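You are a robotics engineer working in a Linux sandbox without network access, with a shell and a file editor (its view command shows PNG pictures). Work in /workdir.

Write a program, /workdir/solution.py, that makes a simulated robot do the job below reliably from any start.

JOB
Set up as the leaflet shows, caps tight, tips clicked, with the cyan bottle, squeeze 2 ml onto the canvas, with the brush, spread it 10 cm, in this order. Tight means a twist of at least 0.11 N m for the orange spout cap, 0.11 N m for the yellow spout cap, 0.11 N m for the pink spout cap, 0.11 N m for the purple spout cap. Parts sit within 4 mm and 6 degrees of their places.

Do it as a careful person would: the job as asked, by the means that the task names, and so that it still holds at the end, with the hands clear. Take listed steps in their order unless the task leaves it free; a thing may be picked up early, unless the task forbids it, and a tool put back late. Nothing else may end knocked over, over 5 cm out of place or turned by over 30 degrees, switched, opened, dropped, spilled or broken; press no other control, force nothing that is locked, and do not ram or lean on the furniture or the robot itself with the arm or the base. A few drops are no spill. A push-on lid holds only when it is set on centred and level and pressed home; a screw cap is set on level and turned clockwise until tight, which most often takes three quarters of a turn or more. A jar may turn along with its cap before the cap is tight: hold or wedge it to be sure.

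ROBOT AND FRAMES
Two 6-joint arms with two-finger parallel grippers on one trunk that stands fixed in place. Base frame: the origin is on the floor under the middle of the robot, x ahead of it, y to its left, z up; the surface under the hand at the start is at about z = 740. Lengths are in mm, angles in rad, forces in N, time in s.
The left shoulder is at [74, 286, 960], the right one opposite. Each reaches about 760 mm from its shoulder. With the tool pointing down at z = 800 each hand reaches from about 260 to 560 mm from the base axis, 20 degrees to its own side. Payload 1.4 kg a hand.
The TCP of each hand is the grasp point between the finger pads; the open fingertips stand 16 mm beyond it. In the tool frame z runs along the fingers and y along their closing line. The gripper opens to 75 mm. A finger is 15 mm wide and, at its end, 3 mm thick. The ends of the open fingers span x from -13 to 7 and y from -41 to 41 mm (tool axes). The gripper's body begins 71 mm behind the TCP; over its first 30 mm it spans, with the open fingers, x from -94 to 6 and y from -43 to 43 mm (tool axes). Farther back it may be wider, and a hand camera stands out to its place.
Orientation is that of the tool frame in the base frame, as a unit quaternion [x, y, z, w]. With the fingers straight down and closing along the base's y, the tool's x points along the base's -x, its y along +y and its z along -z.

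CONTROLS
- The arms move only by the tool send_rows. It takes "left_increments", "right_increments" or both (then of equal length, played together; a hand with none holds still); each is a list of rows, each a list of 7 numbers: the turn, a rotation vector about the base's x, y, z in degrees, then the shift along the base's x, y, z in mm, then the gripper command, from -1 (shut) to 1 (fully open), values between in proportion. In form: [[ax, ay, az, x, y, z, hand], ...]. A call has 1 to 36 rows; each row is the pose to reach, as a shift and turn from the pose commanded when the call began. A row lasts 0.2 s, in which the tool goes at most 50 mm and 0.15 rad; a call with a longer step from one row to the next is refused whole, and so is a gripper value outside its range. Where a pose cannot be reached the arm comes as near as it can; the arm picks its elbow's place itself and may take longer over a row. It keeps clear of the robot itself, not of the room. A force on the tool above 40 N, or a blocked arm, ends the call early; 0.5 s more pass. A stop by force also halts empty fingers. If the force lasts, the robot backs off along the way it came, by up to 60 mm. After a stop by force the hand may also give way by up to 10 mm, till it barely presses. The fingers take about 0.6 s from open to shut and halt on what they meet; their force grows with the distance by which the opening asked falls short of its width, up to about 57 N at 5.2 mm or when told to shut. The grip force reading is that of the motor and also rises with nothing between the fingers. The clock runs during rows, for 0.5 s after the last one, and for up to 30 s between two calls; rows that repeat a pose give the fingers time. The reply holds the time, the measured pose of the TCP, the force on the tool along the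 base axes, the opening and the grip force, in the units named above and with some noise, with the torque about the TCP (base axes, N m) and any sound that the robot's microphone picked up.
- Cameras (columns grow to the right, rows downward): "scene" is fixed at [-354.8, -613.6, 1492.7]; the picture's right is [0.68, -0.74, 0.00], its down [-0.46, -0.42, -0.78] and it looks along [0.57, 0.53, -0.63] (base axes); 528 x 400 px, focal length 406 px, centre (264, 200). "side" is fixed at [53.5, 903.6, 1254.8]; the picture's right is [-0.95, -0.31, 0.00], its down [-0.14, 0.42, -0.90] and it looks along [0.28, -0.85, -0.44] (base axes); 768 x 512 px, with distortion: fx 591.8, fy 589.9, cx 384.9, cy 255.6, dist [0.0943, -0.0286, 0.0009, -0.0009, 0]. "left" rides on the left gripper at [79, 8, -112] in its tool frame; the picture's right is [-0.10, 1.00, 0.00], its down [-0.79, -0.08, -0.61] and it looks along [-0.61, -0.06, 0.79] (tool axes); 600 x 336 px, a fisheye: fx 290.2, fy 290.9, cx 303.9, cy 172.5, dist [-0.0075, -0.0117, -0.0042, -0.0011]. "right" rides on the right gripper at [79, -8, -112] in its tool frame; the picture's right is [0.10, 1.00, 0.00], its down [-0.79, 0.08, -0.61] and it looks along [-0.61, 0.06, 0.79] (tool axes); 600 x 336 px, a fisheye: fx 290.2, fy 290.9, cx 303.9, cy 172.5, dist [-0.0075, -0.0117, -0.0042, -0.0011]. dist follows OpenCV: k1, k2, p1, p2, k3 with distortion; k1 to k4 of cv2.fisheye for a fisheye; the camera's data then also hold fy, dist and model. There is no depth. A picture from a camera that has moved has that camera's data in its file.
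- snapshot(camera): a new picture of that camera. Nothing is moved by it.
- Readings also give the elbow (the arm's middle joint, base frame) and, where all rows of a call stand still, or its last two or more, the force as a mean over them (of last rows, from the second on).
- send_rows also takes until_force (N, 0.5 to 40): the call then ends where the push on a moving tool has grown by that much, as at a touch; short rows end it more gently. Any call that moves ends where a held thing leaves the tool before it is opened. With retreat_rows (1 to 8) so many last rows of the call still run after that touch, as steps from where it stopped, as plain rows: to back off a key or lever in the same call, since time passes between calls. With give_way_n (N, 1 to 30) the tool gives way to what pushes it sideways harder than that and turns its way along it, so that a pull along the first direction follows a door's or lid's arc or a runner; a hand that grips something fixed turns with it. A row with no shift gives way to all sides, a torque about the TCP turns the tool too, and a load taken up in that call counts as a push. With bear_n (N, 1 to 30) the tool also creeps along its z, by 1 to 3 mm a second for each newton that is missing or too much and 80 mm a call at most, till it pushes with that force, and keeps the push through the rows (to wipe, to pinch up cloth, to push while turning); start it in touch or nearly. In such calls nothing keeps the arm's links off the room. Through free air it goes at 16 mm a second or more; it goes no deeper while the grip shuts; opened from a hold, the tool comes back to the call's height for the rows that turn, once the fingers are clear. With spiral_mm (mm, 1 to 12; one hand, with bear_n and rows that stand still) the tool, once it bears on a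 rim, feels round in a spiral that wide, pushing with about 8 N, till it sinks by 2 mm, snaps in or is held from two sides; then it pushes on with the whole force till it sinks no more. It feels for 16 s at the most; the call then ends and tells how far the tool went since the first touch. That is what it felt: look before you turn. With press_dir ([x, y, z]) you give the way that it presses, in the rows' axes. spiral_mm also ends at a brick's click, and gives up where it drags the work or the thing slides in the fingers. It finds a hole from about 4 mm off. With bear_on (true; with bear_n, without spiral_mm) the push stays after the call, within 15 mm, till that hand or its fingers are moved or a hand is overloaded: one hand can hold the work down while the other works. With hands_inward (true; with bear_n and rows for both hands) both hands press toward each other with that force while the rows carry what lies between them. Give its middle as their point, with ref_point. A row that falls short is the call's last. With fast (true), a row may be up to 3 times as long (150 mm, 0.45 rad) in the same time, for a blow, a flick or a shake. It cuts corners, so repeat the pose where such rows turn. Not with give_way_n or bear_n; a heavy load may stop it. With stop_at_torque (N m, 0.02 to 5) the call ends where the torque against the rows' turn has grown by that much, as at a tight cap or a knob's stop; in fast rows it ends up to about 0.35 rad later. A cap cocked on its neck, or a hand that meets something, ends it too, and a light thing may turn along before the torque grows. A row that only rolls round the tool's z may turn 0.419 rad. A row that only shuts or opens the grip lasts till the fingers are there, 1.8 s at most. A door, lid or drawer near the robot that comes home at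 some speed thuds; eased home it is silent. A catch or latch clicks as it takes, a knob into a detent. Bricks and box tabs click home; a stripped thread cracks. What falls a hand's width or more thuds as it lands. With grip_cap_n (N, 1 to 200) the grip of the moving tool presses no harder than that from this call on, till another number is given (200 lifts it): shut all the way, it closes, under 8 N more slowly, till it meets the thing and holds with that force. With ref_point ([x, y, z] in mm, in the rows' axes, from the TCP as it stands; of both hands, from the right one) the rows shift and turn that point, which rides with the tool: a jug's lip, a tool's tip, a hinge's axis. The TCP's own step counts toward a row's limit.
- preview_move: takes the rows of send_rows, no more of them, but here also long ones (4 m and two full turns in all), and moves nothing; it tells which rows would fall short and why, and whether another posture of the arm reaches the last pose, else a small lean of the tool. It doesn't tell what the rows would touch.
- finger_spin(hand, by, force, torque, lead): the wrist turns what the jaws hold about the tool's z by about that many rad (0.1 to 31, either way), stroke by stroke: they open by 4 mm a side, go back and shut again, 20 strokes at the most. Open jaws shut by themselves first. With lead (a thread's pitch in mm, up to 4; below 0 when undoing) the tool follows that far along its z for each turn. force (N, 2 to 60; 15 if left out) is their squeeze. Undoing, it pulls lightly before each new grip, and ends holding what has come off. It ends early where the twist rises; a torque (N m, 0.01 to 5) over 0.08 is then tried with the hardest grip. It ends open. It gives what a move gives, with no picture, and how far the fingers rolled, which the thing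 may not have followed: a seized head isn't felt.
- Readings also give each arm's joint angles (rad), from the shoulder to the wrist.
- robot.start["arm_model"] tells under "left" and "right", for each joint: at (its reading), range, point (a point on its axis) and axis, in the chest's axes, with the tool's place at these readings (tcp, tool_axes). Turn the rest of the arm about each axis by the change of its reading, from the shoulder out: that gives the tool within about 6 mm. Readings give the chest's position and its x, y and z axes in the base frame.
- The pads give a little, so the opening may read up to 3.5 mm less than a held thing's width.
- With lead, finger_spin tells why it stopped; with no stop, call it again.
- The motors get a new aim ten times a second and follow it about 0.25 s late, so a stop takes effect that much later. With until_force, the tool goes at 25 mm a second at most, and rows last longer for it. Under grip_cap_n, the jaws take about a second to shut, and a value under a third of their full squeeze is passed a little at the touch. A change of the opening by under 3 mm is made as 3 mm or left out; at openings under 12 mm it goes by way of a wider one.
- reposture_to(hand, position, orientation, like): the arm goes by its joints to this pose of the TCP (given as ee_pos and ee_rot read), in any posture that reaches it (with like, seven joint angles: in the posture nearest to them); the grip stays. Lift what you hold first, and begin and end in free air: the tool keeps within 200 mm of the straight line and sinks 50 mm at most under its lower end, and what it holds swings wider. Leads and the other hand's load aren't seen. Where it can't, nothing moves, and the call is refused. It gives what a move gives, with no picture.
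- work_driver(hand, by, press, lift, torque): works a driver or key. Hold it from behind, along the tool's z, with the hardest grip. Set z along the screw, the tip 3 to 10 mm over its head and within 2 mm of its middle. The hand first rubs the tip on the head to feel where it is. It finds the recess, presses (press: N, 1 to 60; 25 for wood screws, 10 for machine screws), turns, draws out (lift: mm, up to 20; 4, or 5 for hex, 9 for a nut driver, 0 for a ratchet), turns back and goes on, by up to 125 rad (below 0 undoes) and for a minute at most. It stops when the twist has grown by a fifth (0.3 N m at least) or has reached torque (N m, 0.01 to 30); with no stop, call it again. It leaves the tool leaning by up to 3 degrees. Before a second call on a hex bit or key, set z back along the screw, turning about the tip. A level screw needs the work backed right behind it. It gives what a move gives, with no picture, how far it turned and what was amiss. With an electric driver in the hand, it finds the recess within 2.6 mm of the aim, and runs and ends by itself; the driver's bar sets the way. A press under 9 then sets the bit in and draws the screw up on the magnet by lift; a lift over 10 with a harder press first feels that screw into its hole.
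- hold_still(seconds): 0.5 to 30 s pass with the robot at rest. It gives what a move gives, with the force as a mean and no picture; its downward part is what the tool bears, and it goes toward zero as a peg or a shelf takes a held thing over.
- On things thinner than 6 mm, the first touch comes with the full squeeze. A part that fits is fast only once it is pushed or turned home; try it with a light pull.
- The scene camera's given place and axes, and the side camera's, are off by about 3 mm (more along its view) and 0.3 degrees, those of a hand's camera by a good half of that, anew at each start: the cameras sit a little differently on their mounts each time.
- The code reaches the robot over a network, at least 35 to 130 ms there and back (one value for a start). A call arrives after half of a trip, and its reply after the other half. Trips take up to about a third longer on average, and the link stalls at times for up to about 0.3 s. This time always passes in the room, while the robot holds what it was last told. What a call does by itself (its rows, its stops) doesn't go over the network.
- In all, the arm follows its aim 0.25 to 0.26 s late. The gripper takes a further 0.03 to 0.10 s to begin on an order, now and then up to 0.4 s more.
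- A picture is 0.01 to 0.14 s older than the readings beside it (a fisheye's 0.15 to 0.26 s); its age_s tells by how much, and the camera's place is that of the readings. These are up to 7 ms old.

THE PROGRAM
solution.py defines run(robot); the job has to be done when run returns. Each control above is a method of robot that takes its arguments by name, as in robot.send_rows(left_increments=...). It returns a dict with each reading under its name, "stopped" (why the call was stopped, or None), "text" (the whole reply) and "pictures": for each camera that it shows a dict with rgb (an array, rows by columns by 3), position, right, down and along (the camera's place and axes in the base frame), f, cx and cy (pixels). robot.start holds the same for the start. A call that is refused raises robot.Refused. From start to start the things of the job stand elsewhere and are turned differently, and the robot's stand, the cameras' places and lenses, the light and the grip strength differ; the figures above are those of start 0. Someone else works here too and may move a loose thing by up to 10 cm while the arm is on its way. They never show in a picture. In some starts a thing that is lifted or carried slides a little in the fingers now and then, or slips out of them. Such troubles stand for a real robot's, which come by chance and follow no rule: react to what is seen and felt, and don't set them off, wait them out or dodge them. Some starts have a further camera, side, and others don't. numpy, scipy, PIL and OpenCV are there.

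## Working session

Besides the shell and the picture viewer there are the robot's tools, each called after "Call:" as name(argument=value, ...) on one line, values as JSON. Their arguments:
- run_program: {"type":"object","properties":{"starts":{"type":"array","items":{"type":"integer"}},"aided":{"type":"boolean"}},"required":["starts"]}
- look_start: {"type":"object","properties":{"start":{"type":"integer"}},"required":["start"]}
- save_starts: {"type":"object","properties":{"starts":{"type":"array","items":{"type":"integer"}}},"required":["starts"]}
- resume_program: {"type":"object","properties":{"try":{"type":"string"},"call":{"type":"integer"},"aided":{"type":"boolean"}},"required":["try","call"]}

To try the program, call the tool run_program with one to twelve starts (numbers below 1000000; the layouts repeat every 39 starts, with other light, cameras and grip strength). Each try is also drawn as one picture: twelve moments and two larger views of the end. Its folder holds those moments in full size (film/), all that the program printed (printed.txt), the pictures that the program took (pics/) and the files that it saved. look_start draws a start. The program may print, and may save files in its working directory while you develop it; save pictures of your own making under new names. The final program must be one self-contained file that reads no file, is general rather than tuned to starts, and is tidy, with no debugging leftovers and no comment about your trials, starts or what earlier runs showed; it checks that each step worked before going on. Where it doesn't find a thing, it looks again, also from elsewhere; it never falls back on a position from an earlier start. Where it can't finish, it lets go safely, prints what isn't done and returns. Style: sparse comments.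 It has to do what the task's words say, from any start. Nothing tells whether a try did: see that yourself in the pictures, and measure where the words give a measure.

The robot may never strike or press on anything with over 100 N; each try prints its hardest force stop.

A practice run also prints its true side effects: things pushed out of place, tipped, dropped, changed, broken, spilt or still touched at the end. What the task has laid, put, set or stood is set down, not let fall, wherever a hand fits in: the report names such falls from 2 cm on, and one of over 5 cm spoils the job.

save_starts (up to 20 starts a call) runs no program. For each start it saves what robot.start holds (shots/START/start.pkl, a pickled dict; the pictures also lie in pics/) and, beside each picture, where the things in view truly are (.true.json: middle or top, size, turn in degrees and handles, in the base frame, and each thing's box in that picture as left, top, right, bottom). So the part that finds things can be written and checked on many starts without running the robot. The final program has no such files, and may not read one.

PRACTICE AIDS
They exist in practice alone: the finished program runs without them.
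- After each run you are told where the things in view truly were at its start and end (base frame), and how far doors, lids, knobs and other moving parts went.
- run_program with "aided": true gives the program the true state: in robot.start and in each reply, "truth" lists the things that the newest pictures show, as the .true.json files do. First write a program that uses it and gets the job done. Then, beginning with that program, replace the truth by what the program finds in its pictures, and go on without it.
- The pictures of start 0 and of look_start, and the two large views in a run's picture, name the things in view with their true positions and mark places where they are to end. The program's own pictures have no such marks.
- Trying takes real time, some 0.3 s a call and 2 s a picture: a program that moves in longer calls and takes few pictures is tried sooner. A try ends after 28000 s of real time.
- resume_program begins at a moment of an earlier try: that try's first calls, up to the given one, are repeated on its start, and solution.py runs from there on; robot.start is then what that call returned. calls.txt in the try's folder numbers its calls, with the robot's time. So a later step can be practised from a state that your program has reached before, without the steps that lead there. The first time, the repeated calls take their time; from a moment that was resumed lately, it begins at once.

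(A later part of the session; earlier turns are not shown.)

```bash
cd /workdir/w; cat src/g_job.py src/h_paint.py
```

```text
# ---------------------------------------------------------------- the job

CAP_START, CAP_SEAT, PITCH = 103.3, 97.3, 3.0
CANVAS_LEVEL = MAT + 60.5


def canvas_holds():
    """Level tool poses in the canvas's frame that pinch its edge."""
    edges = [(side * 60, y, 90 + side * 90) for y in np.arange(-112, 113, 16) for side in (1, -1)]
    edges += [(x, side * 122, -90 * side) for x in np.arange(-48, 49, 8) for side in (1, -1)]
    x, y, azimuth, roll = np.array([(x, y, azimuth + swing, roll) for x, y, azimuth in edges
                                    for swing in range(-55, 56, 5) for roll in (90, -90)]).T
    return hand_pose(np.c_[x, y, np.full(len(x), 8.6)], azimuth * DEG, np.pi / 2) @ turn("z", roll * DEG)


def dipped(tool, angle, pivot=None):
    """Points a level tool downward by an angle, about the middle of its pads or another pivot."""
    pivot = apply(tool, (0, 0, 8))[..., 0, :] if pivot is None else pivot
    return swung(tool, pivot, np.cross((0, 0, 1), tool[..., :3, 2]) * np.asarray(angle)[..., None])


class Job(Hands):
    canvas_dip = 0.0

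    def place_riser(self, k):
        site = Site(self.tray, shift(*FRAMES[k], MAT), 5.0)
        waiting = self.risers[k:]
        waiting.sort(key=lambda riser: -1 if riser.site else np.inf if riser.lost else self.leg(riser, Site(None, riser.pose), site)[0])
        self.risers[k:] = waiting
        self.move(waiting[0], site)

    def least_dip(self, arm, pose, holds):
        """For each hold on the canvas, how far the hand must point downward to reach it, and at what further cost."""
        dips, costs = np.full((2, len(holds)), np.inf)
        for dip in np.array([0, 3, 5, 7, 10, 13, 16, 20, 24, 28]) * DEG:
            left = np.isinf(dips)
            tools = dipped(pose @ holds[left], dip)
            cost = self.rate_way(arm, np.array([tools, clear_of(self.canvas, tools), shift(0, 0, 35) @ tools]), 36, (self.canvas,))
            dips[left], costs[left] = np.where(cost < 9, dip, np.inf), cost
        return dips, costs

    def place_canvas(self, tolerance=2.6):
        canvas, arm, allowance = self.canvas, self.arms[0], np.zeros(2)
        canvas.site = Site(self.tray, shift(0, 0, CANVAS_LEVEL))
        if canvas.carrier is self.tray:
            self.check_canvas()
        else:
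            self.locate(canvas, 0.0)
        for attempt in range(5):
            if canvas.carrier is self.tray and self.canvas_miss() < min(tolerance + 0.2 * attempt, 3.6):
                return
            self.take_canvas(arm)
            self.lay_canvas(arm, allowance)
            allowance = np.clip(allowance - 0.7 * canvas.local[:2, 3], -8, 8)
        if self.canvas_miss() > 3.6:
            raise Failed("the canvas does not lie in its place")

    def canvas_miss(self):
        return max(norm(self.canvas.local[:2, 3]), abs(heading(self.canvas.local)) / DEG)

    def take_canvas(self, arm):
        canvas, holds = self.canvas, canvas_holds()
        body = np.vstack([HAND_BALLS, np.r_[MOUNTS[arm.side][:3, 3], 18]])
        holds = holds[(canvas.distance(apply(holds, body[:, :3]), np.eye(4)) - body[:, 3]).min(1) > 10]
        end_dips, end_costs = self.least_dip(arm, self.tray.pose @ shift(0, 0, CANVAS_LEVEL), holds)
        holds, end_dips, end_costs = (rows[np.isfinite(end_dips)] for rows in (holds, end_dips, end_costs))
        dips, costs = self.least_dip(arm, canvas.pose, holds)
        costs += end_costs + (dips / (6 * DEG)) ** 2 + end_dips / DEG
        if not np.isfinite(costs).any():
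            raise Failed("the canvas cannot be reached")
        hold, dip, self.canvas_dip = (rows[costs.argmin()] for rows in (holds, dips, end_dips))
        DEV.note("canvas hold", hold[:2, 3], np.arctan2(hold[1, 2], hold[0, 2]) / DEG, hold[2, 1], dip / DEG, self.canvas_dip / DEG, costs.min())  # dev

        canvas.home = planned = canvas.pose
        tool = dipped(planned @ hold, dip)
        self.travel(arm, arm.motors(clear_of(canvas, tool)), 44)
        DEV.draw(self, self.look(arm), "canvas pick", [canvas])  # dev
        arm.settle(clear_of(canvas, tool, 0.6))
        arm.wiggle(arm.motors(tool @ shift(0, 0, np.linspace(-24, 0, 8))), np.linspace(1.3, 0.6, 8))
        DEV.note("at grasp", difference(tool, arm.pose) * D6)  # dev
        arm.grip(0, canvas.grip.squeeze)
        DEV.note("gripped", difference(tool, arm.pose) * D6)  # dev
        if abs(arm.gap - canvas.grip.width + 1) > 4:
            arm.grip(44)
            arm.glide(clear_of(canvas, arm.target), 8.0)
            raise Failed("the fingers missed the canvas")
        arm.take(canvas, hold)
        sunk = planned[2, 3] - apply(arm.target @ canvas.local, canvas.points)[:, 2].min()
        arm.glide(shift(0, 0, sunk + 25) @ arm.target, force=(0, 0, canvas.grip.weight))

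    def slid(self, arm, views):
        """Unlike the small things, the canvas can also swing far between the pads."""
        if arm.held is not self.canvas:
            return super().slid(arm, views)
        canvas, others = self.canvas, self.standing()
        near = fit_thing(canvas, canvas.pose, self.in_hand(arm, 3.0, 3.0), views, others)[0]
        far = track(canvas, self.in_hand(arm, 5.0, 7.0), views, others)[0]
        return far if likeness(canvas, far, views, others)[0] > likeness(canvas, near, views, others)[0] + 0.12 else None

    def lay_canvas(self, arm, allowance):
        """Sets the far edge of the canvas on the risers and lets the near one down."""
        canvas, dip = self.canvas, self.canvas_dip

        def level():
            """A canvas that is let down from a slant slides a little away from the hand."""
            tool = self.tray.pose @ shift(*allowance, CANVAS_LEVEL) @ inverse(canvas.local)
            return shift(*tool[:2, 2] * -9 * dip) @ tool

        corners = apply(self.tray.pose, grid((-58, 58), (-121, 121), [CANVAS_LEVEL]))
        pivot = corners[(corners @ level()[:3, 2]).argmax()]

        def slanted(height):
            return shift(0, 0, height) @ dipped(level(), dip, pivot)

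        self.travel(arm, arm.motors(slanted(30)))
        self.watch(arm, apply(canvas.pose, canvas.middle)[0], (), False)
        self.measure(arm, self.tray, True, 3.0, 3.0)
        for _ in range(3):
            arm.settle(slanted(8))
            self.measure(arm, self.tray, True, 1.5, 1.0)
            DEV.note("canvas miss", difference(arm.pose, slanted(8)) * D6)  # dev
            if norm(difference(arm.pose, slanted(8))[:2]) < 1.5:
                break
        arm.wiggle(arm.motors(slanted(np.linspace(7, -2, 7))), np.linspace(1.2, 0.6, 7))
        DEV.note("touched", difference(arm.pose, slanted(0)) * D6)  # dev
        DEV.draw(self, self.look(self.other(arm)), "touched", [canvas])  # dev
        share = np.linspace(0, 1, 11)[1:]
        tools = dipped(dipped(level(), dip * (1 - share), pivot), dip * share)
        arm.forget(self.tray.pose @ shift(0, 0, CANVAS_LEVEL), self.tray)
        canvas.level = CANVAS_LEVEL
        arm.play(arm.motors(tools), np.interp(share, (0, 0.3, 0.6, 1), (13, 21, 27, 36)), np.zeros(3), rest=1)
        DEV.draw(self, self.look(self.other(arm)), "lowered", [canvas])  # dev
        arm.glide(clear_of(canvas, arm.target), 8.0)
        self.check_canvas(self.look(self.other(arm)))

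    def check_canvas(self, view=None):
        """Measures where the canvas lies on the risers; gives the view."""
        canvas = self.canvas
        view = view or self.look_at(apply(canvas.pose, canvas.middle)[0], (canvas,), CANVAS_LEVEL + 160)
        if view is None or not self.refit(canvas, view, 15.0, wide=True):
            canvas.put(canvas.pose)
            canvas.lost = True
            raise Failed("the canvas is not on the risers")
        self.gauge({canvas: spread((3, 3, 0.5), (0.3, 0.3, 2))}, [view])
        canvas.local = shift(*canvas.local[:2, 3], CANVAS_LEVEL) @ turn("z", heading(canvas.local))
        DEV.note("PLACED canvas", difference(canvas.local, shift(0, 0, CANVAS_LEVEL)) * D6, DEV.true(canvas), self.tray.pose[:2, 3])  # dev
        return view

    def put_away(self, arm):
        if arm.held is self.canvas:
            self.lay_canvas(arm, np.zeros(2))
        else:
            super().put_away(arm)

    def place_bottle(self, k):
        self.move(self.bottles[k], Site(self.tray, shift(*HOLES[k], MAT), RACK_TOP - MAT))

    def sweep(self, cap):
        """The best arm and hold for turning a cap, and the angles between which the hand can swing about it."""
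        holds, best = holds_of(cap), (-np.inf,)
        seat = Site(cap.carrier, shift(0, 0, CAP_SEAT), -12)
        for arm in self.arms:
            # A hand that presses sinks at the back, so its camera needs room above the canvas.
            cameras = (seat.pose @ spins_of(cap) @ holds[:, None] @ MOUNTS[arm.side])[..., :3, 3]
            usable = (self.rate(arm, cap, seat, holds) < 9) & (self.canvas.distance(cameras) > 32)
            for hold, tilt, free in zip(holds, TILTS, usable):
                for first in np.flatnonzero(free & ~np.roll(free, 1)):
                    span = 10 * (np.roll(free, -first).argmin() - 1)
                    merit = np.log(min(span, 170) + 1) - 1.5 * tilt ** 2
                    if merit > best[0]:
                        best = merit, arm, hold, 10 * first * DEG, (10 * first + span) * DEG
        if len(best) < 2 or best[3] == best[4]:
            raise Failed(f"the {cap.name} cannot be turned")
        DEV.note("sweep", best[1].side, 180 - lean(best[2]) / DEG, best[3] / DEG, best[4] / DEG)  # dev
        return best[1:]

    def cap_height(self, arm, cap):
        self.gauge({**self.stack(cap.carrier), cap: spread((0.3, 0.3, 2.5), (0.5, 0.5, 0.01))}, [self.look(arm)])
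        cap.local = shift(0, 0, cap.local[2, 3])
        DEV.note("cap height", cap.local[2, 3])  # dev
        return cap.local[2, 3]

    def stroke(self, arm, tool, start, end, press, hard):
        """Grips the cap, turns it while pressing the bottle down so that it stays, lets go and swings back."""
        count = int(np.ceil(abs(end - start) / 0.12))
        if hard:
            angles, loads = np.linspace(start, end, 9), np.interp(np.arange(9), (0, 2, 6), (0, 0.5, 1))
        else:
            angles, loads = np.r_[start, start, np.linspace(start, end, count + 1)], np.r_[0, 0.6, np.ones(count + 1)]
        back = end + (start - end) * ramp(abs(end - start), 0.13)
        easing = np.array([0.7, 0.35, 0] if hard else [0.4, 0])
        openings = np.r_[np.zeros(len(angles) + len(easing) + 1), np.full(len(back) + 1, 45)]
        angles, loads = np.r_[angles, np.full(len(easing) + 2, end), back], press * np.r_[loads, easing, np.zeros(len(back) + 2)]
        if not arm.play(arm.motors(tool(angles, -loads / 6)), openings, np.outer(loads, (0, 0, -1)), grip_cap_n=200):
            arm.grip(45)
            arm.glide(tool(end, 12))
            arm.glide(tool(start, 12), 24.0)
            arm.settle(tool(start, 1))

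    def screw(self, k):
        cap = self.caps[k]
        if cap.carrier is not self.bottles[k] or cap.lost:
            self.set_cap(k)
        arm, hold, low, high = self.sweep(cap)
        base = cap.carrier.pose

        def tool(angle, height=0.0):
            return shift(*cap.pose[:3, 3]) @ shift(0, 0, height) @ turn("z", heading(base) + angle) @ hold

        self.travel(arm, arm.motors(tool(high, 24)), 45)
        self.look(arm)
        arm.settle(tool(high, 1))
        for _ in range(4):
            above = self.cap_height(arm, cap) - CAP_SEAT
            angle = np.clip(above + 0.7, 0.3, 4.0) / PITCH * 2 * np.pi
            count = int(np.ceil(angle / (high - low)))
            for _ in range(count):
                self.stroke(arm, tool, high, high - angle / count, 8, False)
                cap.local = shift(0, 0, max(cap.local[2, 3] - PITCH * angle / count / (2 * np.pi), CAP_SEAT))
            self.calibration.loosen_tray(1.0, 0.2)
            if above < 3.3:
                break
        DEV.truth(self, cap)  # dev
        middle, half = (low + high) / 2, min((high - low) / 2, 22 * DEG)
        arm.play(arm.motors(tool(np.linspace(high, middle + half, 2 + int((high - middle - half) / 0.12)))))
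        give = norm(difference(*links(arm.goal + np.array([arm.windup(arm.goal, np.array([0, 0, -1.0])), np.zeros(6)]))[-1])[:3])
        DEV.note("give", give)  # dev
        for _ in range(3):
            self.stroke(arm, tool, middle + half, middle - half, min(22, 195 / give), True)
            DEV.truth(self, cap)  # dev
        above = self.cap_height(arm, cap) - CAP_SEAT
        arm.glide(tool(middle + half, RISE))
        if above > 1.3:
            raise Failed(f"the {cap.name} does not go down its thread")
        cap.local = shift(0, 0, CAP_SEAT)

    def set_cap(self, k):
        self.move(self.caps[k], Site(self.bottles[k], shift(0, 0, CAP_START), 110 - CAP_START))

    def fit_tip(self, k):
        self.move(self.tips[k], Site(self.caps[k], shift(0, 0, 29.5), 10.5))

    def place_cup(self):
        self.move(self.cup, Site(self.tray, shift(*HOLES[4], MAT), RACK_TOP - MAT))


# ---------------------------------------------------------------- painting

NOZZLE, DRAWN_BACK, BRISTLES = shift(0, 0, -158), shift(0, 0, -50), shift(-122, 0, -2)
CANVAS_TOP = CANVAS_LEVEL + 17.6
DOSE, STROKE, OVERRUN = 2.0, 100.0, 18.0
CELL = 0.5


def paint_patch(view, surface, halves, place, hiders):
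    """The cells of a level surface that the patch of cyan paint nearest to a place on it covers."""
    xs, ys = (np.arange(-half, half, CELL) for half in halves)
    cells = grid(xs, ys, [1.0]).reshape(len(xs), len(ys), 3)
    pixels = view.project(apply(surface, cells))
    shown = view.sample(view.clear * (1 - view.silhouette([hull for thing in hiders for hull in thing.hulls()], 3)), pixels, False) > 0
    labels, count = ndimage.label(ndimage.binary_opening((view.sample(view.layer("teal"), pixels) > 0.5) & shown, iterations=3))
    if count == 0:
        return np.zeros((0, 3))
    nearness = np.exp(-(norm(cells[..., :2] - place[:2]) / 25) ** 2)
    patch = labels == 1 + ndimage.sum(nearness, labels, np.arange(count) + 1).argmax()
    around = ndimage.binary_dilation(patch, iterations=8) & shown
    red = view.sample(view.layer("colour")[..., 0].copy(), pixels)
    edge = (np.median(red[patch]) + np.median(red[ndimage.binary_dilation(around, iterations=4) & ~around])) / 2
    patch = ndimage.binary_fill_holes(around & (red < edge) | ndimage.binary_erosion(patch, iterations=3))
    DEV.patch(view, pixels, patch)  # dev
    return cells[patch]


def volume_of(cells):
    """The ml in a round blob, by the widest circle in it; this paint stands thicker as it grows wider."""
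    if len(cells) < 20:
        return 0.0
    index = np.round((cells[:, :2] - cells[:, :2].min(0)) / CELL).astype(int) + 1
    mask = np.zeros(index.max(0) + 2, bool)
    mask[tuple(index.T)] = True
    radius = ndimage.distance_transform_edt(mask).max() * CELL
    DEV.note("blob diameter", 2 * radius, 2 * np.sqrt(len(cells) / np.pi) * CELL)  # dev
    return 1.6e-3 * (np.pi * radius ** 2) ** 1.15


class Painter(Job):
    spot, way, volume, reach = None, None, 0.0, 0.0

    def plan_squeeze(self, place):
        """The best way to hold the cyan bottle's nozzle over a place: (cost, arm, hold, the bottle's pose there)."""
        azimuth, dip, spin = grid(np.arange(0, 360, 15), (17, 24, 32), np.arange(0, 360, 15)).T * DEG
        poses = shift(*place + (0, 0, 36)) @ turn("z", azimuth) @ turn("y", np.pi / 2 + dip) @ turn("z", spin) @ NOZZLE
        arm, holds, best = self.nearest(self.cyan.pose[:3, 3]), holds_of(self.cyan), (np.inf,)
        for hold, costs in zip(holds, self.rate(arm, self.cyan, Site(None, self.cyan.pose), holds)):
            way = np.array([poses @ hold, poses @ DRAWN_BACK @ hold])
            there = self.rate_way(arm, way, 45, (self.cyan,)) + 60 * dip ** 2
            if costs.min() + there.min() < best[0]:
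                best = costs.min() + there.min(), arm, spins_of(self.cyan)[costs.argmin()] @ hold, poses[there.argmin()]
        return best

    def plan_stroke(self, start, end):
        """The best way to drag the bristles from start to end: (cost, arm, hold, the brush's slant)."""
        azimuth, pitch = grid(np.arange(0, 360, 12), (22, 30, 40)).T * DEG
        slants = turn("z", azimuth) @ turn("y", pitch) @ BRISTLES
        trailing = np.c_[np.cos(azimuth), np.sin(azimuth)] @ (start - end)[:2] / norm(start - end)
        way = shift(*np.array([start, (start + end) / 2, end, start + (0, 0, 30), end + (0, 0, 30)]).T)[:, None] @ slants
        holds, best = holds_of(self.brush), (np.inf,)
        for arm in self.arms:
            for hold, cost in zip(holds, self.rate(arm, self.brush, Site(None, self.brush.pose), holds)[:, 0]):
                if cost < best[0]:
                    there = self.rate_way(arm, way @ hold, 18, (self.brush,)) + (np.pi - lean(slants @ hold)) ** 2
                    there += np.where(trailing > -0.1, 8 * (1 - trailing) ** 2, np.inf) + 6 * (pitch - 35 * DEG) ** 2
                    if cost + there.min() < best[0]:
                        best = cost + there.min(), arm, hold, slants[there.argmin()]
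        return best

    def plan_painting(self):
        """Where on the canvas the paint is to go, and which way it is to be spread."""
        options = []
        for side in 1, -1:
            ends = np.array([(-15, side * 55, 17.6), (-15, side * (55 - STROKE - OVERRUN), 17.6)])
            start, end = apply(self.canvas.pose, ends)
            a, b = self.plan_squeeze(start), self.plan_stroke(start, end)
            DEV.note("painting", side, a[0], b[0], *([b[1].side, 180 - lean(b[2]) / DEG, heading(b[3]) / DEG, lean(b[3]) / DEG, 180 - lean(b[3] @ b[2]) / DEG] if len(b) > 1 else []))  # dev
            options.append((a[0] + b[0], ends[0], np.array([0.0, -side, 0.0])))
        return min(options, key=lambda option: option[0])[1:]

    def paint_cells(self, view, hiders):
        return paint_patch(view, self.canvas.pose @ shift(0, 0, 17.6), (60, 123), self.spot, hiders)

    def pulse(self, arm, squeeze):
        jog = np.outer((1, -1, 1, -1, 0), (0, 0, 0, 0, 0.006, 0))
        arm.send(np.r_[arm.aim + jog[0], 0][None], grip_cap_n=squeeze)
        arm.send(np.c_[arm.aim - jog[0] + jog[1:], np.zeros(4)], grip_cap_n=self.cyan.grip.squeeze)

    def squeeze_paint(self):
        cyan = self.cyan
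        if self.volume >= DOSE:
            return
        self.locate(cyan)
        if cyan.home is not None:
            self.tidy(cyan)
        if self.spot is None:
            self.spot, self.way = self.plan_painting()
        place = apply(self.canvas.pose, self.spot)[0]
        cost, *plan = self.plan_squeeze(place)
        if np.isinf(cost):
            raise Failed("the cyan bottle cannot be brought over the canvas")
        arm, hold, pose = plan
        self.pick(arm, cyan, hold)
        self.measure(arm, None, False)
        DEV.dose_test(self, arm)  # dev
        self.travel(arm, arm.motors(pose @ inverse(cyan.local)))
        self.watch(arm, place, (self.canvas,), False, 22.0)
        self.measure(arm, None, False)
        squeeze = 12.0
        for _ in range(16):
            arm.glide(pose @ inverse(cyan.local))
            self.pulse(arm, squeeze)
            arm.glide(pose @ DRAWN_BACK @ inverse(cyan.local))
            cells = self.paint_cells(self.look(self.other(arm)), [cyan, arm.fingers()])
            gain, self.volume = volume_of(cells) - self.volume, volume_of(cells)
            DEV.note("DOSE", squeeze, "volume", self.volume, cells.mean(0) if len(cells) else "")  # dev
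            if self.volume >= DOSE:
                self.spot = np.r_[cells.mean(0)[:2], 17.6]
                return self.put_away(arm)
            squeeze += 1.5 * (gain < 0.05)
        raise Failed("too little paint comes out")

    def spread_paint(self):
        brush = self.brush
        self.locate(brush, 2.0)
        start, end = apply(self.canvas.pose, [self.spot - 15 * self.way, self.spot + (STROKE + OVERRUN) * self.way])
        cost, *plan = self.plan_stroke(start, end)
        if np.isinf(cost):
            raise Failed("the brush cannot be brought over the canvas")
        arm, hold, slant = plan
        self.pick(arm, brush, hold)

        def tool(share, height):
            return shift(0, 0, height) @ shift(*(start + np.multiply.outer(share, end - start)).T) @ slant @ inverse(brush.local)

        for depth in 3, 5:
            self.travel(arm, arm.motors(tool(0, 30)))
            self.measure(arm, None, self.watch(arm, apply(self.canvas.pose, (0, 0, 18))[0], (self.canvas,), False))
            arm.settle(tool(0, 10))
            shares = np.r_[np.zeros(4), np.linspace(0, 1, 25)]
            arm.wiggle(arm.motors(tool(shares, np.interp(np.arange(29), (0, 3), (7, -depth)))), np.full(29, 1.0))
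            DEV.both(self, arm, "stroked", [brush])  # dev
            arm.glide(tool(1, 30))
        self.put_away(arm)
        cells = self.paint_cells(self.check_canvas(), [each.fingers() for each in self.arms])
        self.reach = ((cells - self.spot) @ self.way).max(initial=0.0)
        DEV.note("SMEAR", self.reach)  # dev
        if self.reach < STROKE + 3:
            raise Failed("the paint is not spread far enough")
        if self.canvas_miss() > 3.6:
            self.place_canvas()

    def steps(self):
        """The job's steps in their order, each as (name, method, arguments...)."""
        parts = ("bottle", self.place_bottle), ("cap", self.screw), ("tip", self.fit_tip)
        return [*((f"riser {k + 1}", self.place_riser, k) for k in range(len(FRAMES))), ("canvas", self.place_canvas),
                *((f"{colour} {part}", step, k) for part, step in parts for k, colour in enumerate(COLOURS)),
                ("drip cup", self.place_cup), ("checking the canvas", self.place_canvas, 3.4),
                ("squeezing the paint", self.squeeze_paint), ("cyan bottle back", self.tidy, self.cyan),
                ("spreading the paint", self.spread_paint), ("brush back", self.tidy, self.brush)]


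def run(robot):
    job = Painter(robot)
    steps = job.steps()
    try:
        job.survey()
        while steps:
            job.insist(*steps[0][1:])
            steps.pop(0)
        print(f"Done: about {job.volume:.1f} ml of paint, spread by {job.reach / 10:.1f} cm.")
    except Failed as trouble:
        print(f"Stopped, as {trouble}. Not done: {', '.join(step[0] for step in steps)}.")
    job.withdraw()
```

```bash
cd /workdir/w; cat src/c_things.py; cat devhooks.py; cat y5.py y8.py lg.sh build.py
```

```text
# ---------------------------------------------------------------- things

class Piece:
    """A convex body. Its paint names the layer that shows its outline.

    An inlay is a mark on another piece; an empty piece fills with paint only when its thing is tipped over.
    """

    def __init__(self, points, paint=None, inlay=False, empty=False):
        self.points, self.paint, self.inlay, self.empty = np.asarray(points, float), paint, inlay, empty
        self.planes = np.unique(ConvexHull(self.points).equations.round(5), axis=0)


def drum(low, low_radius, high, high_radius, paint=None, **marks):
    angle = np.arange(24) * np.pi / 12
    rings = [np.c_[r * np.cos(angle), r * np.sin(angle), np.full(24, z)] for z, r in ((low, low_radius), (high, high_radius))]
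    return Piece(np.vstack(rings), paint, **marks)


def block(xs, ys, zs, paint=None):
    return Piece(grid(*(np.linspace(a, b, 2 + int(abs(b - a) // 40)) for a, b in (xs, ys)), zs), paint)


def oval_bar(sections, paint):
    angle = np.arange(12) * np.pi / 6
    return Piece(np.vstack([np.c_[np.full(12, x), wide * np.cos(angle), 7.5 + thick * np.sin(angle)]
                            for x, wide, thick in sections]), paint)


def pieces_of(kind, paint):
    """A thing's origin is under its middle; that of the brush is under its neck, with x toward the bristles."""
    if kind == "riser":
        body = Piece(np.vstack([grid((-h, h), (-h, h), [z]) for h, z in ((21.75, 5.7), (17.1, 55), (17.05, 59.2), (16, 60))]), paint)
        foot = np.vstack([grid((h - 9.4, h), (h - 9.4, h), [z]) for h, z in ((22.3, 0.9), (21.75, 5.7))])
        return [body] + [Piece(foot * (x, y, 1), paint) for x, y in grid((1, -1), (1, -1))]
    if kind == "bottle":
        return [drum(2.1, 21.9, 81.2, 21.9, paint), drum(81.2, 21.9, 90.8, 14.4, paint), drum(90.8, 14.4, 94.4, 14.2, paint),
                drum(94.4, 11.8, 110, 11.8), drum(109.5, 9.3, 110, 9.3, paint, inlay=True)]
    if kind == "cap":
        return [drum(0.2, 16, 15.3, 16, paint), drum(15.3, 7.4, 29.3, 6.2, paint), drum(29.3, 3.3, 38.3, 2.9, paint),
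                drum(38.3, 2.9, 40, 1.6, paint)]
    if kind == "tip":
        return [drum(0.2, 6.2, 15.5, 6.4, paint), drum(15.5, 6.4, 18.5, 4.3, paint)]
    if kind == "cup":
        return [drum(0, 20, 59.5, 25), drum(59.3, 23.5, 59.9, 23.5, paint, inlay=True)]
    if kind == "squeeze bottle":
        return [drum(0, 21.5, 84, 21.5, paint), drum(84, 22, 95, 22, paint, empty=True), drum(95, 22, 111, 13.5, paint, empty=True),
                drum(111, 16, 128, 16), drum(128, 4.5, 158, 2)]
    if kind == "canvas":
        return [block((-63.1, 63.1), (-126.6, 126.6), (-0.5, 17.6), paint)]
    if kind == "brush":
        return [oval_bar([(-88, 4, 3), (-84, 8.5, 5), (-74, 11, 6), (-55, 12.2, 6.5), (-35, 11.2, 6.3), (0, 8.2, 5.5)], paint),
                oval_bar([(0, 8.2, 5.5), (34, 18.5, 6.5)], paint), oval_bar([(34, 20, 7.5), (70, 20, 7.5)], "yellow"),
                block((70, 122), (-19.5, 19.5), (2, 13))]
    if kind == "stand":
        return [block((-45, 45), (53, 75), (0, 50)), block((-45, 45), (-75, -53), (0, 50)), block((-28, 28), (-53, 53), (0, 8))]
    return [block((-87, 167), (-175, 175), (TABLE, MAT)), block((95, 167), (-175, 175), (MAT, RACK_TOP))]


# The height is that of the fingers' lowest corner; squeeze and weight are in N.
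Grip = namedtuple("Grip", "width height squeeze weight")
GRIPS = {"riser": Grip(35.5, 46.0, 25.0, 0.1), "bottle": Grip(23.6, 97.0, 30.0, 1.0), "cap": Grip(32.0, 2.5, 30.0, 0.0),
         "spout": Grip(6.4, 32.0, 20.0, 0.0), "tip": Grip(13.0, 8.0, 200.0, 0.0), "cup": Grip(47.5, 42.0, 6.0, 0.1),
         "squeeze bottle": Grip(45.0, 52.0, 2.0, 1.0), "canvas": Grip(18.0, 0.0, 200.0, 1.0), "brush": Grip(20.0, 1.5, 200.0, 0.2)}


class Thing:
    """A part of the kit. It rides on its carrier (the tray, a hand or another thing), if it has one."""

    def __init__(self, name, kind, paint=None, pieces=None):
        self.name, self.kind, self.paint, self.grip = name, kind, paint, GRIPS.get(kind)
        self.pieces = pieces or pieces_of(kind, paint)
        self.points = np.vstack([piece.points for piece in self.pieces])
        self.middle = (self.points.min(0) + self.points.max(0)) / 2
        self.radius = norm(self.points - self.middle).max()
        self.carrier, self.local, self.doubt, self.home, self.site = None, None, None, None, None
        self.level = TABLE + 50 * (kind == "canvas")
        self.fold = {"riser": 4, "canvas": 1, "brush": 1}.get(kind, 36)
        self.convincing = 0.3 if kind == "cup" else 0.45
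        self.lost = True

    @property
    def pose(self):
        return self.local if self.carrier is None or self.local is None else self.carrier.pose @ self.local

    @property
    def upright(self):
        return self.local is None or lean(self.pose) < 45 * DEG

    def attitudes(self):
        """The poses in which the thing can rest at the origin."""
        angles = {"riser": [95.3], "cup": [85.2], "cap": [90, 120], "canvas": [], "brush": []}.get(self.kind, [90])
        return [np.eye(4)] + [shift(0, 0, -apply(pose, self.points)[:, 2].min()) @ pose for pose in turn("y", np.array(angles) * DEG)]

    def bare(self):
        """The same shape, to be told by any edges along its unpainted pieces."""
        return Thing(self.name, self.kind, pieces=[Piece(piece.points, None if piece.paint else "plain", piece.inlay) for piece in self.pieces])

    def put(self, pose, carrier=None):
        self.carrier, self.local = carrier, pose if carrier is None else inverse(carrier.pose) @ pose

    def rides_on(self, other):
        return self.carrier is other or isinstance(self.carrier, Thing) and self.carrier.rides_on(other)

    def hulls(self):
        return [apply(self.pose, piece.points) for piece in self.pieces]

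    def balls(self):
        """Rows of centre and radius that roughly fill the thing."""
        low, high = self.points.min(0), self.points.max(0)
        counts = (high - low) // 44 * 2 + 1 + 2 * (np.arange(3) == 2)
        centres = low + (grid(*map(np.arange, counts)) + 0.5) / counts * (high - low)
        return np.c_[centres, np.maximum(-self.distance(centres, np.eye(4)), 0) + 6]

    def distance(self, points, pose=None):
        """How far points lie outside the thing; too little near its corners, and only rough when far."""
        local = apply(inverse(self.pose if pose is None else pose), points)
        distance = norm(local - np.clip(local, self.points.min(0), self.points.max(0)))
        near = distance < 60
        inside = np.min([(local[near] @ piece.planes[:, :3].T + piece.planes[:, 3]).max(-1) for piece in self.pieces], 0)
        distance[near] = np.where(distance[near] > 0, np.maximum(inside, distance[near]), inside)
        return distance


def pierces(piece, eye, targets, grow, beyond):
    """Whether the rays from the eye to the targets (and on past them, with `beyond`) pass through a piece."""
    height = piece.planes[:, :3] @ eye + piece.planes[:, 3] - grow
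    rate = (targets - eye) @ piece.planes[:, :3].T + 1e-12
    enter = np.where(rate < 0, -height / rate, 0.0).max(1)
    return (enter < np.where(rate > 0, -height / rate, np.inf).min(1)) & ((enter < 1) | beyond)


def outline(view, thing, pose, others=(), spacing=2.5):
    """Visible stretches of a thing's painted outline: (paint, points, outward normals, depth of paint) for each."""
    eye = apply(inverse(pose), view.eye)[0]
    distance = norm(thing.middle - eye)
    ahead = (thing.middle - eye) / distance
    across = np.linalg.svd(ahead[None])[2][1:]
    pixel = distance / view.focal[0]
    near = []
    for other in others:
        there = inverse(other.pose) @ pose
        offset = apply(inverse(there), other.middle)[0] - eye
        if other is not thing and norm(np.cross(offset, ahead)) < other.radius + thing.radius * max(offset @ ahead / distance, 1):
            near += [(piece, there, piece.paint) for piece in other.pieces if not piece.inlay]
    stretches = []
    for piece in thing.pieces:
        depth = (piece.points - eye) @ ahead
        faint = piece.inlay and eye[2] - piece.points[0, 2] < 0.3 * distance or piece.empty and pose[2, 2] > 0.5
        if piece.paint is None or depth.min() < 10 or faint:
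            continue
        flat = ((piece.points - eye) @ across.T / depth[:, None] * distance).astype(np.float32)
        order = cv2.convexHull(flat, returnPoints=False)[:, 0]
        corners, loop = piece.points[np.r_[order, order[0]]], flat[np.r_[order, order[0]]]
        length = np.r_[0, np.cumsum(norm(np.diff(loop, axis=0)))]
        count = int(np.clip(length[-1] / pixel / spacing, 24 if thing.kind == "tip" and length[-1] > 50 else 8, 80))
        at = (np.arange(count) + 0.5) / count * length[-1]
        points = np.stack([np.interp(at, length, c) for c in corners.T], 1)
        normals = np.cross(np.diff(corners, axis=0)[np.searchsorted(length, at) - 1], points - eye)
        normals *= np.sign((normals * (points - piece.points.mean(0))).sum(1))[:, None] / (norm(normals)[:, None] + 1e-9)
        outside = points + normals * pixel * 1.5
        shown = view.sees(apply(pose, outside)) & view.sees(apply(pose, points - normals * pixel * 1.5))
        for other in thing.pieces:
            if other is not piece and not other.inlay and not piece.inlay:
                shown &= ~pierces(other, eye, outside, 0.0, True)
        for other, there, paint in near:
            shown &= ~pierces(other, apply(there, eye)[0], apply(there, points + (eye - points) * 4 / distance),
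                              0.5 * pixel, ALIKE.get(paint, paint) == ALIKE.get(piece.paint, piece.paint))
        if shown.any():
            width = 2 * cv2.contourArea(loop) / length[-1]
            stretches.append((piece.paint, points[shown], normals[shown], np.clip(0.35 * width, 1.5 * pixel, 12 * pixel)))
    return stretches


def contrast(view, stretches, poses, deepest=np.inf):
    """The summed step of paint across an outline at each pose, and the number of its points."""
    total, count = np.zeros(poses.shape[:-2]), 0
    for paint, points, normals, depth in stretches:
        depth = min(depth, deepest)
        pairs = view.project(apply(poses, np.vstack([points - normals * depth, points + normals * depth * 0.8])))
        inner, outer = np.split(view.sample(view.layer(paint), pairs), 2, -1)
        steps = np.minimum(np.abs(inner - outer), 1) if paint == "plain" else inner - outer
        total, count = total + steps.sum(-1), count + len(points)
    return total, count


def likeness(thing, pose, views, others, deepest=np.inf):
    """How well the pictures show a thing at a pose (up to 1), and on how many outline points that rests."""
    scores = np.array([contrast(view, outline(view, thing, pose, others), pose, deepest) for view in views], float)
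    return scores[:, 0].sum() / max(scores[:, 1].sum(), 1), scores[:, 1].sum()


def thing_edges(view, thing, pose, others, reach):
    found = []
    for paint, points, normals, _ in outline(view, thing, pose, others):
        pixels = view.project(apply(pose, points))
        outward = view.project(apply(pose, points + normals)) - pixels
        outward /= norm(outward)[:, None] + 1e-9
        steps, share, clear = view.profiles(view.layer(paint), pixels, outward, reach + 2.5)
        if reach > 2.5 and paint != "hollow":
            offset, height, good = peaks(-ndimage.gaussian_filter1d(share, 2.0, order=1)[:, 4:-4], steps[4:-4])
            good &= height > 0.06
        else:
            tint = view.profiles(view.tint(paint), pixels, outward, reach + 2.5)[1]
            offset, height, good = peaks(-ndimage.gaussian_filter1d(tint, 1.5, order=1)[:, 4:-4], steps[4:-4])
            good &= (share[:, :6].max(1) - share[:, -4:].min(1) > (0.1 if paint == "hollow" else 0.45))
        good &= clear[np.arange(len(good)), np.searchsorted(steps, offset + 1.5)]
        found.append(np.c_[points, pixels + (offset[:, None] + 0.35) * outward, outward][good])
    return np.vstack(found + [np.zeros((0, 7))])


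def adjust(things, guesses, doubt, views, others, reaches=(6, 3, 2)):
    """Fits things and cameras together to the outlines in the views.

    The doubt covers the steps of the things, then those of the cameras. Gives all these poses and their covariance.
    """
    guesses = np.array([*guesses, *(view.pose for view in views)])
    steps, poses, covariance = np.zeros(len(doubt)), guesses, doubt
    for reach in reaches:
        sightings = [(i, j, view, thing_edges(view, thing, view.pose @ inverse(poses[j]) @ poses[i], others, reach))
                     for i, thing in enumerate(things) for j, view in enumerate(views, len(things))]
        for _ in range(3):
            curvature, pull = np.zeros_like(doubt), np.zeros_like(steps)
            for i, j, view, edges in sightings:
                if len(edges) < 4:
                    continue
                pixels = view.project(apply(nudged(poses[i], PROBES), edges[:, :3]), poses[j])
                residuals = ((pixels - edges[:, 3:5]) * edges[:, 5:]).sum(-1)
                slope = np.zeros((len(edges), len(poses), 6))
                slope[:, i] = (residuals[1:] - residuals[0]).T / PROBES.sum(0)
                slope[:, j] = -slope[:, i] @ lever(poses[i, :3, 3] - poses[j, :3, 3])
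                slope = slope.reshape(len(edges), -1)
                # Blur and shading grow and shift a whole outline by a part of a pixel.
                common = np.c_[np.full(len(edges), 0.35), 0.2 * edges[:, 5:]]
                noise = np.diag(0.7 ** 2 / robust(residuals[0], 0.35 * reach)) + common @ common.T
                weighted = np.linalg.solve(noise, slope).T
                curvature, pull = curvature + weighted @ slope, pull + weighted @ residuals[0]
            covariance = np.linalg.solve(np.eye(len(doubt)) + doubt @ curvature, doubt)
            steps = covariance @ (curvature @ steps - pull)
            poses = nudged(guesses, steps.reshape(-1, 6))
    return poses, covariance


def fit_thing(thing, guess, doubt, views, others, reaches=(6, 3, 2)):
    """Refines one thing's pose; gives it with its covariance."""
    poses, covariance = adjust([thing], [guess], block_diag(doubt, *(view.doubt for view in views)), views, others, reaches)
    return poses[0], covariance[:6, :6]


def track(thing, doubt, views, others):
    """Searches widely around a thing's pose; gives the best one with its covariance."""
    outlines = [outline(view, thing, thing.pose, others, 5.0) for view in views]

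    def score(steps):
        parts = [contrast(view, stretches, nudged(thing.pose, steps)) for view, stretches in zip(views, outlines)]
        return sum(total for total, _ in parts) / (3 + sum(count for _, count in parts))

    return fit_thing(thing, nudged(thing.pose, search(score, doubt, 400, 6)), doubt, views, others)


def resting(thing, slide):
    """The doubt of a thing that rests on a known level."""
    return spread((slide, slide, 0.3), (0.05, 0.05, 0.01 if thing.fold > 4 and thing.upright else 2 * slide))
< truncated lines 266-309 >
...(count + 3), poses[total.argmax()]))
            score, pose = max(options, key=lambda option: option[0])
            if score < 0.25:
                continue
            doubt = spread((10, 10, 0.3), (0.05, 0.05, 20 if len(guesses) > 1 else 0.01))
            if place[2] not in (TABLE, thing.level):
                doubt = doubt + spread((0, 0, 2.5), (2.5, 2.5, 0))
            pose = fit_thing(thing, pose, doubt, [view], others, reaches=(8, 4))[0]
            pose, covariance = fit_thing(thing, pose, doubt, views, others)
            score, count = likeness(thing, pose, views, others)
            if len(rests) > 1:
                fine, (plain, weight) = likeness(thing, pose, views, others, 2.5)[0], likeness(thing.bare(), pose, views, others, 1.5)
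                score = np.average([score, fine, plain], weights=(30, 30, min(weight, 30)))
            elif score > 0.3:
                tried.append(pose[:2, 3])
            score *= count / (count + 5)
            DEV.note("   find", thing.name, place, lean(pose) / DEG, score, count) if len(rests) > 1 else None  # dev
            if allowed(np.r_[apply(pose, thing.middle)[0, :2], place[2]]) and (best is None or score > best[0]):
                best = score, pose, covariance
    return best


# The leaflet's pictures: place along its foot and up its face, half width and half height.
PRINTS = np.array([(150, 216, 40, 22), (50, 216, 40, 22), (-50, 218, 40, 24), (-150, 213, 32, 27), (152, 125, 32, 27),
                   (52, 125, 32, 27), (105, 44, 46, 34), (-98, 42, 52, 38), (105, 283, 100, 10)], float)


def find_leaflet(views, tray):
    """The pose of the middle of the leaflet's foot, from the ink of its pictures; None if they do not show."""
    ring = np.exp(1j * np.arange(12) * np.pi / 6)
    y, z = (PRINTS[:, None, k] + PRINTS[:, None, k + 2] * np.r_[0.65 * part, 1.3 * part]
            for k, part in enumerate((ring.real, ring.imag)))
    points = apply(turn("y", 30 * DEG), np.c_[0 * y.ravel(), y.ravel(), z.ravel()])
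    papers = [np.log(view.layer("colour").min(2) + 0.05) for view in views]
    best = np.array([250.0, -20.0, 0.0])
    for counts, strides in ((8, 20, 4), (10, 10, 4)), ((4, 3, 4), (3, 3, 1)):
        places = best + grid(*(np.arange(-count, count + 1) for count in counts)) * strides
        poses = tray @ shift(places[:, 0], places[:, 1], TABLE) @ turn("z", places[:, 2] * DEG)
        total, count = 0.0, 40.0
        for view, paper in zip(views, papers):
            pixels = view.project(apply(poses, points))
            inner, outer = np.split(view.sample(paper, pixels).reshape(len(poses), -1, 24), 2, -1)
            shown = np.minimum(*np.split(view.sample(view.clear, pixels, False).reshape(len(poses), -1, 24), 2, -1))
            total, count = total + (np.clip((outer - inner) / 0.25, -1, 1) * shown).sum((1, 2)), count + shown.sum((1, 2))
        index = (total / count).argmax()
        best = places[index]
    DEV.note("leaflet", best, (total / count)[index])  # dev
    return poses[index] if (total / count)[index] > 0.4 else None


import pickle, time, os
from PIL import Image, ImageDraw
np.set_printoptions(precision=2, suppress=True, linewidth=200)


class Dev:
    def __init__(self):
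        self.log, self.n, self.calls, self.t, self.sends = None, 0, 0, 0, []
        self.quiet = False
    def note(self, *a):
        if self.log is None:
            self.log = open("log.txt", "w")
        print(f"[{self.calls} t{self.t:.0f} c{time.process_time():.0f}]", *[f"{x:.2f}" if isinstance(x, (float, np.floating)) else x for x in a], file=self.log, flush=True)
    def sent(self, arm, reply, options):
        self.t = reply["t"]
        s = arm.side
        self.note("  sent", s[0], "lag", ((arm.aim - arm.q) * 1000).round(), "miss", difference(arm.target, arm.pose)[:3].round(1), "gap", arm.gap, "gf", reply[s + "_grip_force"],
                  "F", reply.get(s + "_mean force", reply[s + "_ft_force"]), "T", reply[s + "_wrist_torque"], options or "", reply["stopped"] or "")
        extra = [l for l in reply["text"].split("\n") if not l.startswith(("t:", "left_", "right_", "chest ", "left joints", "right joints")) and l.strip()]
        if extra and extra != [reply["stopped"]]:
            self.note("  TEXT", extra)
    def viewed(self, world, view):
        self.n += 1
        view.n, self.world = self.n, world
        self.note("view", self.n, view.arm.side, "placed" if view.placed else "-", "tray", world.calibration.x[-3:] * (1, 1, 57.3))
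    def draw(self, world, view, tag="", things=None, scale=1.5):
        im = Image.fromarray(view.rgb).resize((int(view.rgb.shape[1] * scale), int(view.rgb.shape[0] * scale)), Image.BICUBIC)
        d = ImageDraw.Draw(im)
        for t in things or world.things:
            if t.local is None or norm(t.pose[:3, 3] - view.eye) > 700: continue
            for paint, pts, n, dep in outline(view, t, t.pose, world.standing() if things else ()):
                for x, y in (view.project(apply(t.pose, pts)) + 0.5) * scale - 0.5: d.point((x, y), fill=(255, 0, 0) if t.lost else (0, 255, 0))
        P = apply(world.tray.pose, TRAY_POINTS)
        for x, y in (view.project(P)[view.sees(P)] + 0.5) * scale - 0.5: d.point((x, y), fill=(255, 255, 0))
        im = im.rotate(180) if view.fisheye else im
        ImageDraw.Draw(im).text((5, 20), f"{view.n} {tag}", fill=(255, 255, 0))
        os.makedirs("v", exist_ok=True); im.save(f"v/{view.n:03d}.jpg", quality=88)
    def surveyed(self, world, views):
        for v in views: self.draw(world, v, "survey")
        for t in world.things: self.note(t.name, None if t.lost else (t.pose[:3, 3], heading(t.pose) / DEG))
        for side in FEET: self.note(side, world.calibration.part(side) / Calibration.UNITS)
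    def save(self, world, name):
        pickle.dump(dict(state=freeze(world), calls=self.calls, n=self.n), open(f"state_{name}.pkl", "wb"))
        self.note("SAVED", name, "call", self.calls)


def freeze(obj):
    import io
    class P(pickle.Pickler):
        def persistent_id(self, o):
            if isinstance(o, Counting): return "robot"
            if isinstance(o, type) and globals().get(o.__name__) is o and o.__module__ == __name__: return "class " + o.__name__
    b = io.BytesIO(); P(b).dump(obj); return b.getvalue()


def thaw(path, robot=None):
    import io
    D = pickle.load(open(path, "rb"))
    class U(pickle.Unpickler):
        def persistent_load(self, pid): return robot if pid == "robot" else globals()[pid[6:]]
    DEV.calls, DEV.n = D["calls"], D["n"]
    return U(io.BytesIO(D["state"])).load()


class Counting:
    """Counts the calls and keeps the replies for a replay."""
    def __init__(self, robot):
        self.robot, self.start, self.Refused = robot, robot.start, robot.Refused
        self.file = open("replies.pkl", "wb")
        self.keep(robot.start, "start", {})
    def keep(self, reply, name, kw):
        slim = dict(reply); DEV.last_truth = reply.get("truth") or getattr(DEV, "last_truth", [])
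        if name != "start":
            slim["pictures"] = {c: dict(p, rgb=cv2.imencode(".png", p["rgb"])[1]) for c, p in (reply.get("pictures") or {}).items()}
        pickle.dump((name, kw, slim), self.file); self.file.flush()
    def __getattr__(self, name):
        if name.startswith("__"): raise AttributeError(name)
        def call(**kw):
            reply = getattr(self.robot, name)(**kw)
            DEV.calls += 1
            self.keep(reply, name, kw)
            return reply
        return call


DEV = Dev()
D6 = (1, 1, 1, 57.3, 57.3, 57.3)


def dev_truth(world, *things, camera=None):
    if "truth" not in world.robot.start: return
    T = world.robot.snapshot(camera=camera or "scene").get("truth") or []
    if isinstance(T, dict): T = T.get("things", T)
    for t in T:
        if any(x.name.split()[0] in t["name"] for x in things):
            DEV.note("   TRUTH", t["name"], t["centre"], t.get("yaw"), t.get("tilt"))
DEV.truth = dev_truth
def start_number():
    return int(os.getcwd().rsplit("start", 1)[1].split("_")[0])


def dev_both(world, arm, tag, things=None):
    things = things or [arm.held]
    for a in (world.other(arm), arm):
        p = world.robot.snapshot(camera=a.side)["pictures"][a.side]
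        DEV.n += 1
        im = Image.fromarray(np.asarray(p["rgb"])[..., :3]).resize((900, 504), Image.BICUBIC).rotate(180)
        ImageDraw.Draw(im).text((5, 20), f"{DEV.n} {tag}", fill=(255, 255, 0)); os.makedirs("v", exist_ok=True); im.save(f"v/{DEV.n:03d}.jpg", quality=90)
DEV.both = dev_both
def dev_patch(view, pixels, patch):
    im = view.sample(np.ascontiguousarray(view.rgb), pixels).copy()
    marked = im.copy(); marked[patch & ~ndimage.binary_erosion(patch)] = (255, 255, 0)
    os.makedirs("v", exist_ok=True)
    Image.fromarray(np.vstack([marked[::-1, ::-1]])).save(f"v/p{view.n:03d}.png"); DEV.draw(DEV.world, view, "paint", [DEV.world.cyan])
DEV.patch = dev_patch
def dev_true(thing):
    T = getattr(DEV, "last_truth", [])
    if isinstance(T, dict): T = T.get("things", T)
    word = {"riser": "stool", "cup": "small"}.get(thing.kind, thing.kind)
    T = [t for t in T if word in t["name"] and (thing.paint not in COLOURS or thing.paint in t["name"])]
    if not T: return ""
    t = min(T, key=lambda t: norm(np.array(t["centre"]) - thing.pose[:3, 3]))
    return f"| TRUE {t['centre']} yaw {t.get('yaw')} tilt {t.get('tilt')}"
DEV.true = dev_true
DEV.dose_test = lambda *a: None
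Piece.empty, Arm.adrift, Arm.hold = False, False, None
def dose_test(w, arm):
    cyan = w.cyan
    spots = grid((-28, 22), (-90, -30, 30, 90), [17.6])
    wanted = [(50, 0.0), (30, 0.0), (15, 0.0), (30, 0.75), (50, 0.6), (0, 0.0), (40, 0.0), (60, 0.0)]
    free = list(range(len(spots)))
    for dip, closing in wanted:
        best = (np.inf,)
        for i in free:
            place = apply(w.canvas.pose, spots[i])[0]
            azimuth, spin = grid(np.arange(0, 360, 15), np.arange(0, 360, 10)).T * DEG
            poses = shift(*place + (0, 0, 32 + 0.5 * max(30 - dip, 0))) @ turn("z", azimuth) @ turn("y", np.pi / 2 + dip * DEG) @ turn("z", spin) @ NOZZLE
            tools = poses @ inverse(cyan.local)
            cost = w.rate_way(arm, np.array([tools, poses @ DRAWN_BACK @ inverse(cyan.local)]), 45, (cyan,), True) + 200 * (np.abs(tools[:, 2, 1]) - closing) ** 2
            if cost.min() < best[0]: best = cost.min(), i, poses[cost.argmin()]
        if best[0] > 25:
            DEV.note("DOSETEST none", dip, closing, best[0]); continue
        _, i, pose = best; free.remove(i); place = apply(w.canvas.pose, spots[i])[0]
        try:
            w.travel(arm, arm.motors(pose @ inverse(cyan.local)))
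            w.watch(arm, place, (w.canvas,), False, 22.0)
            for _ in range(2):
                arm.glide(pose @ inverse(cyan.local)); w.pulse(arm, 12.0); arm.glide(pose @ DRAWN_BACK @ inverse(cyan.local))
                cells = paint_patch(w.look(w.other(arm)), w.canvas.pose @ shift(*spots[i][:2], 17.6), (28, 29), np.zeros(3), [cyan, arm.fingers()])
                DEV.note("DOSETEST dip", dip, "closing", (pose @ inverse(cyan.local))[2, 1], "volume", volume_of(cells), cells.mean(0) if len(cells) else "", "az", np.arctan2(pose[1, 2], pose[0, 2]) / DEG)
        except Failed as e:
            DEV.note("TROUBLE", e)
    w.put_away(arm)
    raise StopIteration


DEV.dose_test = lambda *a: None


def run(robot):
    w = Painter(Counting(robot)); w.survey(); DEV.save(w, "survey")
    if start_number() in DOSERS: DEV.dose_test = dose_test
    for name, *step in w.steps():
        DEV.note("STEP", name)
        if start_number() in DOSERS and name == "spreading it": continue
        try:
            w.insist(*step)
        except Failed as e:
            DEV.note("GAVE UP", name, e); print("GAVE UP", name, e)
            if any(a.held for a in w.arms): break
        except StopIteration:
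            pass
        except Exception:
            import traceback; DEV.note("CRASH", traceback.format_exc()); print("CRASH", name)
            try: w.recover()
            except Exception: break
        DEV.save(w, name.replace(" ", "_"))
    w.withdraw(); DEV.save(w, "end")
    print(f"volume {w.volume:.2f} reach {w.reach:.0f}")


DOSERS = ()
DROPS = {13: [("riser", 1, "mid"), ("orange cap", 0, "site"), ("pink tip", 0, "mid"), ("brush", 0, "mid")],
         17: [("riser", 2, "site"), ("yellow tip", 0, "site"), ("purple cap", 0, "mid"), ("cyan bottle", 0, "mid")],
         22: [("riser", 3, "mid"), ("pink cap", 0, "mid"), ("purple tip", 0, "early"), ("drip cup", 0, "mid")],
         26: [("orange bottle", 0, "site"), ("yellow cap", 0, "early"), ("orange tip", 0, "mid"), ("drip cup", 0, "site")]}
plain_go, plain_line_up, PICKS = World.go, Hands.line_up, {}


def due(arm, *moments):
    for entry in DROPS.get(start_number(), []):
        if arm.held is not None and entry[0] == arm.held.name and entry[2] in moments and entry[1] == (arm.held.kind == "riser") * DEV.world.risers.index(arm.held if arm.held.kind == "riser" else DEV.world.risers[0]):
            DROPS[start_number()].remove(entry)
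            return entry[2]


def let_fall(w, arm):
    DEV.note("DROP", arm.held.name, arm.held.pose[:3, 3], "lean", lean(arm.held.pose) / DEG)
    arm.grip(arm.gap + 22)
    arm.glide(shift(0, 0, 60) @ arm.target)
    try:
        arm.grip(0)
    finally:
        w.robot.snapshot(camera="scene"); DEV.save(w, f"drop{DEV.calls}")


def dropping_go(w, arm, corners, opening=None, rest=1):
    moment = due(arm, "mid", "early")
    if moment:
        corners = np.vstack([arm.goal, corners]); length = np.r_[0, np.cumsum(joint_way(corners[:-1], corners[1:]) + 1e-6)]
        at = length[-1] * (0.45 if moment == "mid" else 0.1)
        plain_go(w, arm, np.vstack([corners[1:][length[1:] < at], [np.interp(at, length, c) for c in corners.T]]))
        let_fall(w, arm)
    plain_go(w, arm, corners, opening, rest)


def dropping_line_up(w, arm, *a):
    if due(arm, "site"):
        let_fall(w, arm)
    plain_line_up(w, arm, *a)


World.go, Hands.line_up = dropping_go, dropping_line_up
#!/bin/bash
# lg.sh run from to [n] [extra exclusion]
awk -v a="$2" -v b="$3" '{c=substr($1,2)+0} c>=a && c<=b' /workdir/runs/$1/log.txt | grep -v "TEXT \['stops so far: [0-9]*'\]\|   gauge\|viewpoints\|\] tray \|\] view \|seek .* None\|SAVED${5:+\|$5}" | sed -E 's/ c[0-9]+\]/]/; s/ F \[.*T \[[^]]*\]//; s/np.float64//g; s/lag \[[^]]*\] //; s/([0-9]\.[0-9]{2})[0-9]+/\1/g; s/  +/ /g' | cut -c1-170 | head -${4:-60}
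import sys,glob,re
src=''.join(open(f).read() for f in sorted(glob.glob('/workdir/w/src/*.py')))
if len(sys.argv)>1 and sys.argv[1]=='final':
    src=''.join(l for l in src.splitlines(True) if not l.rstrip().endswith('# dev'))
else:
    src+=open('/workdir/w/devhooks.py').read()+''.join('\n\n'+open(f).read() for f in sys.argv[1:])
compile(src,'solution.py','exec')
open('/workdir/solution.py','w').write(src); print(len(src.splitlines()),'lines')
```

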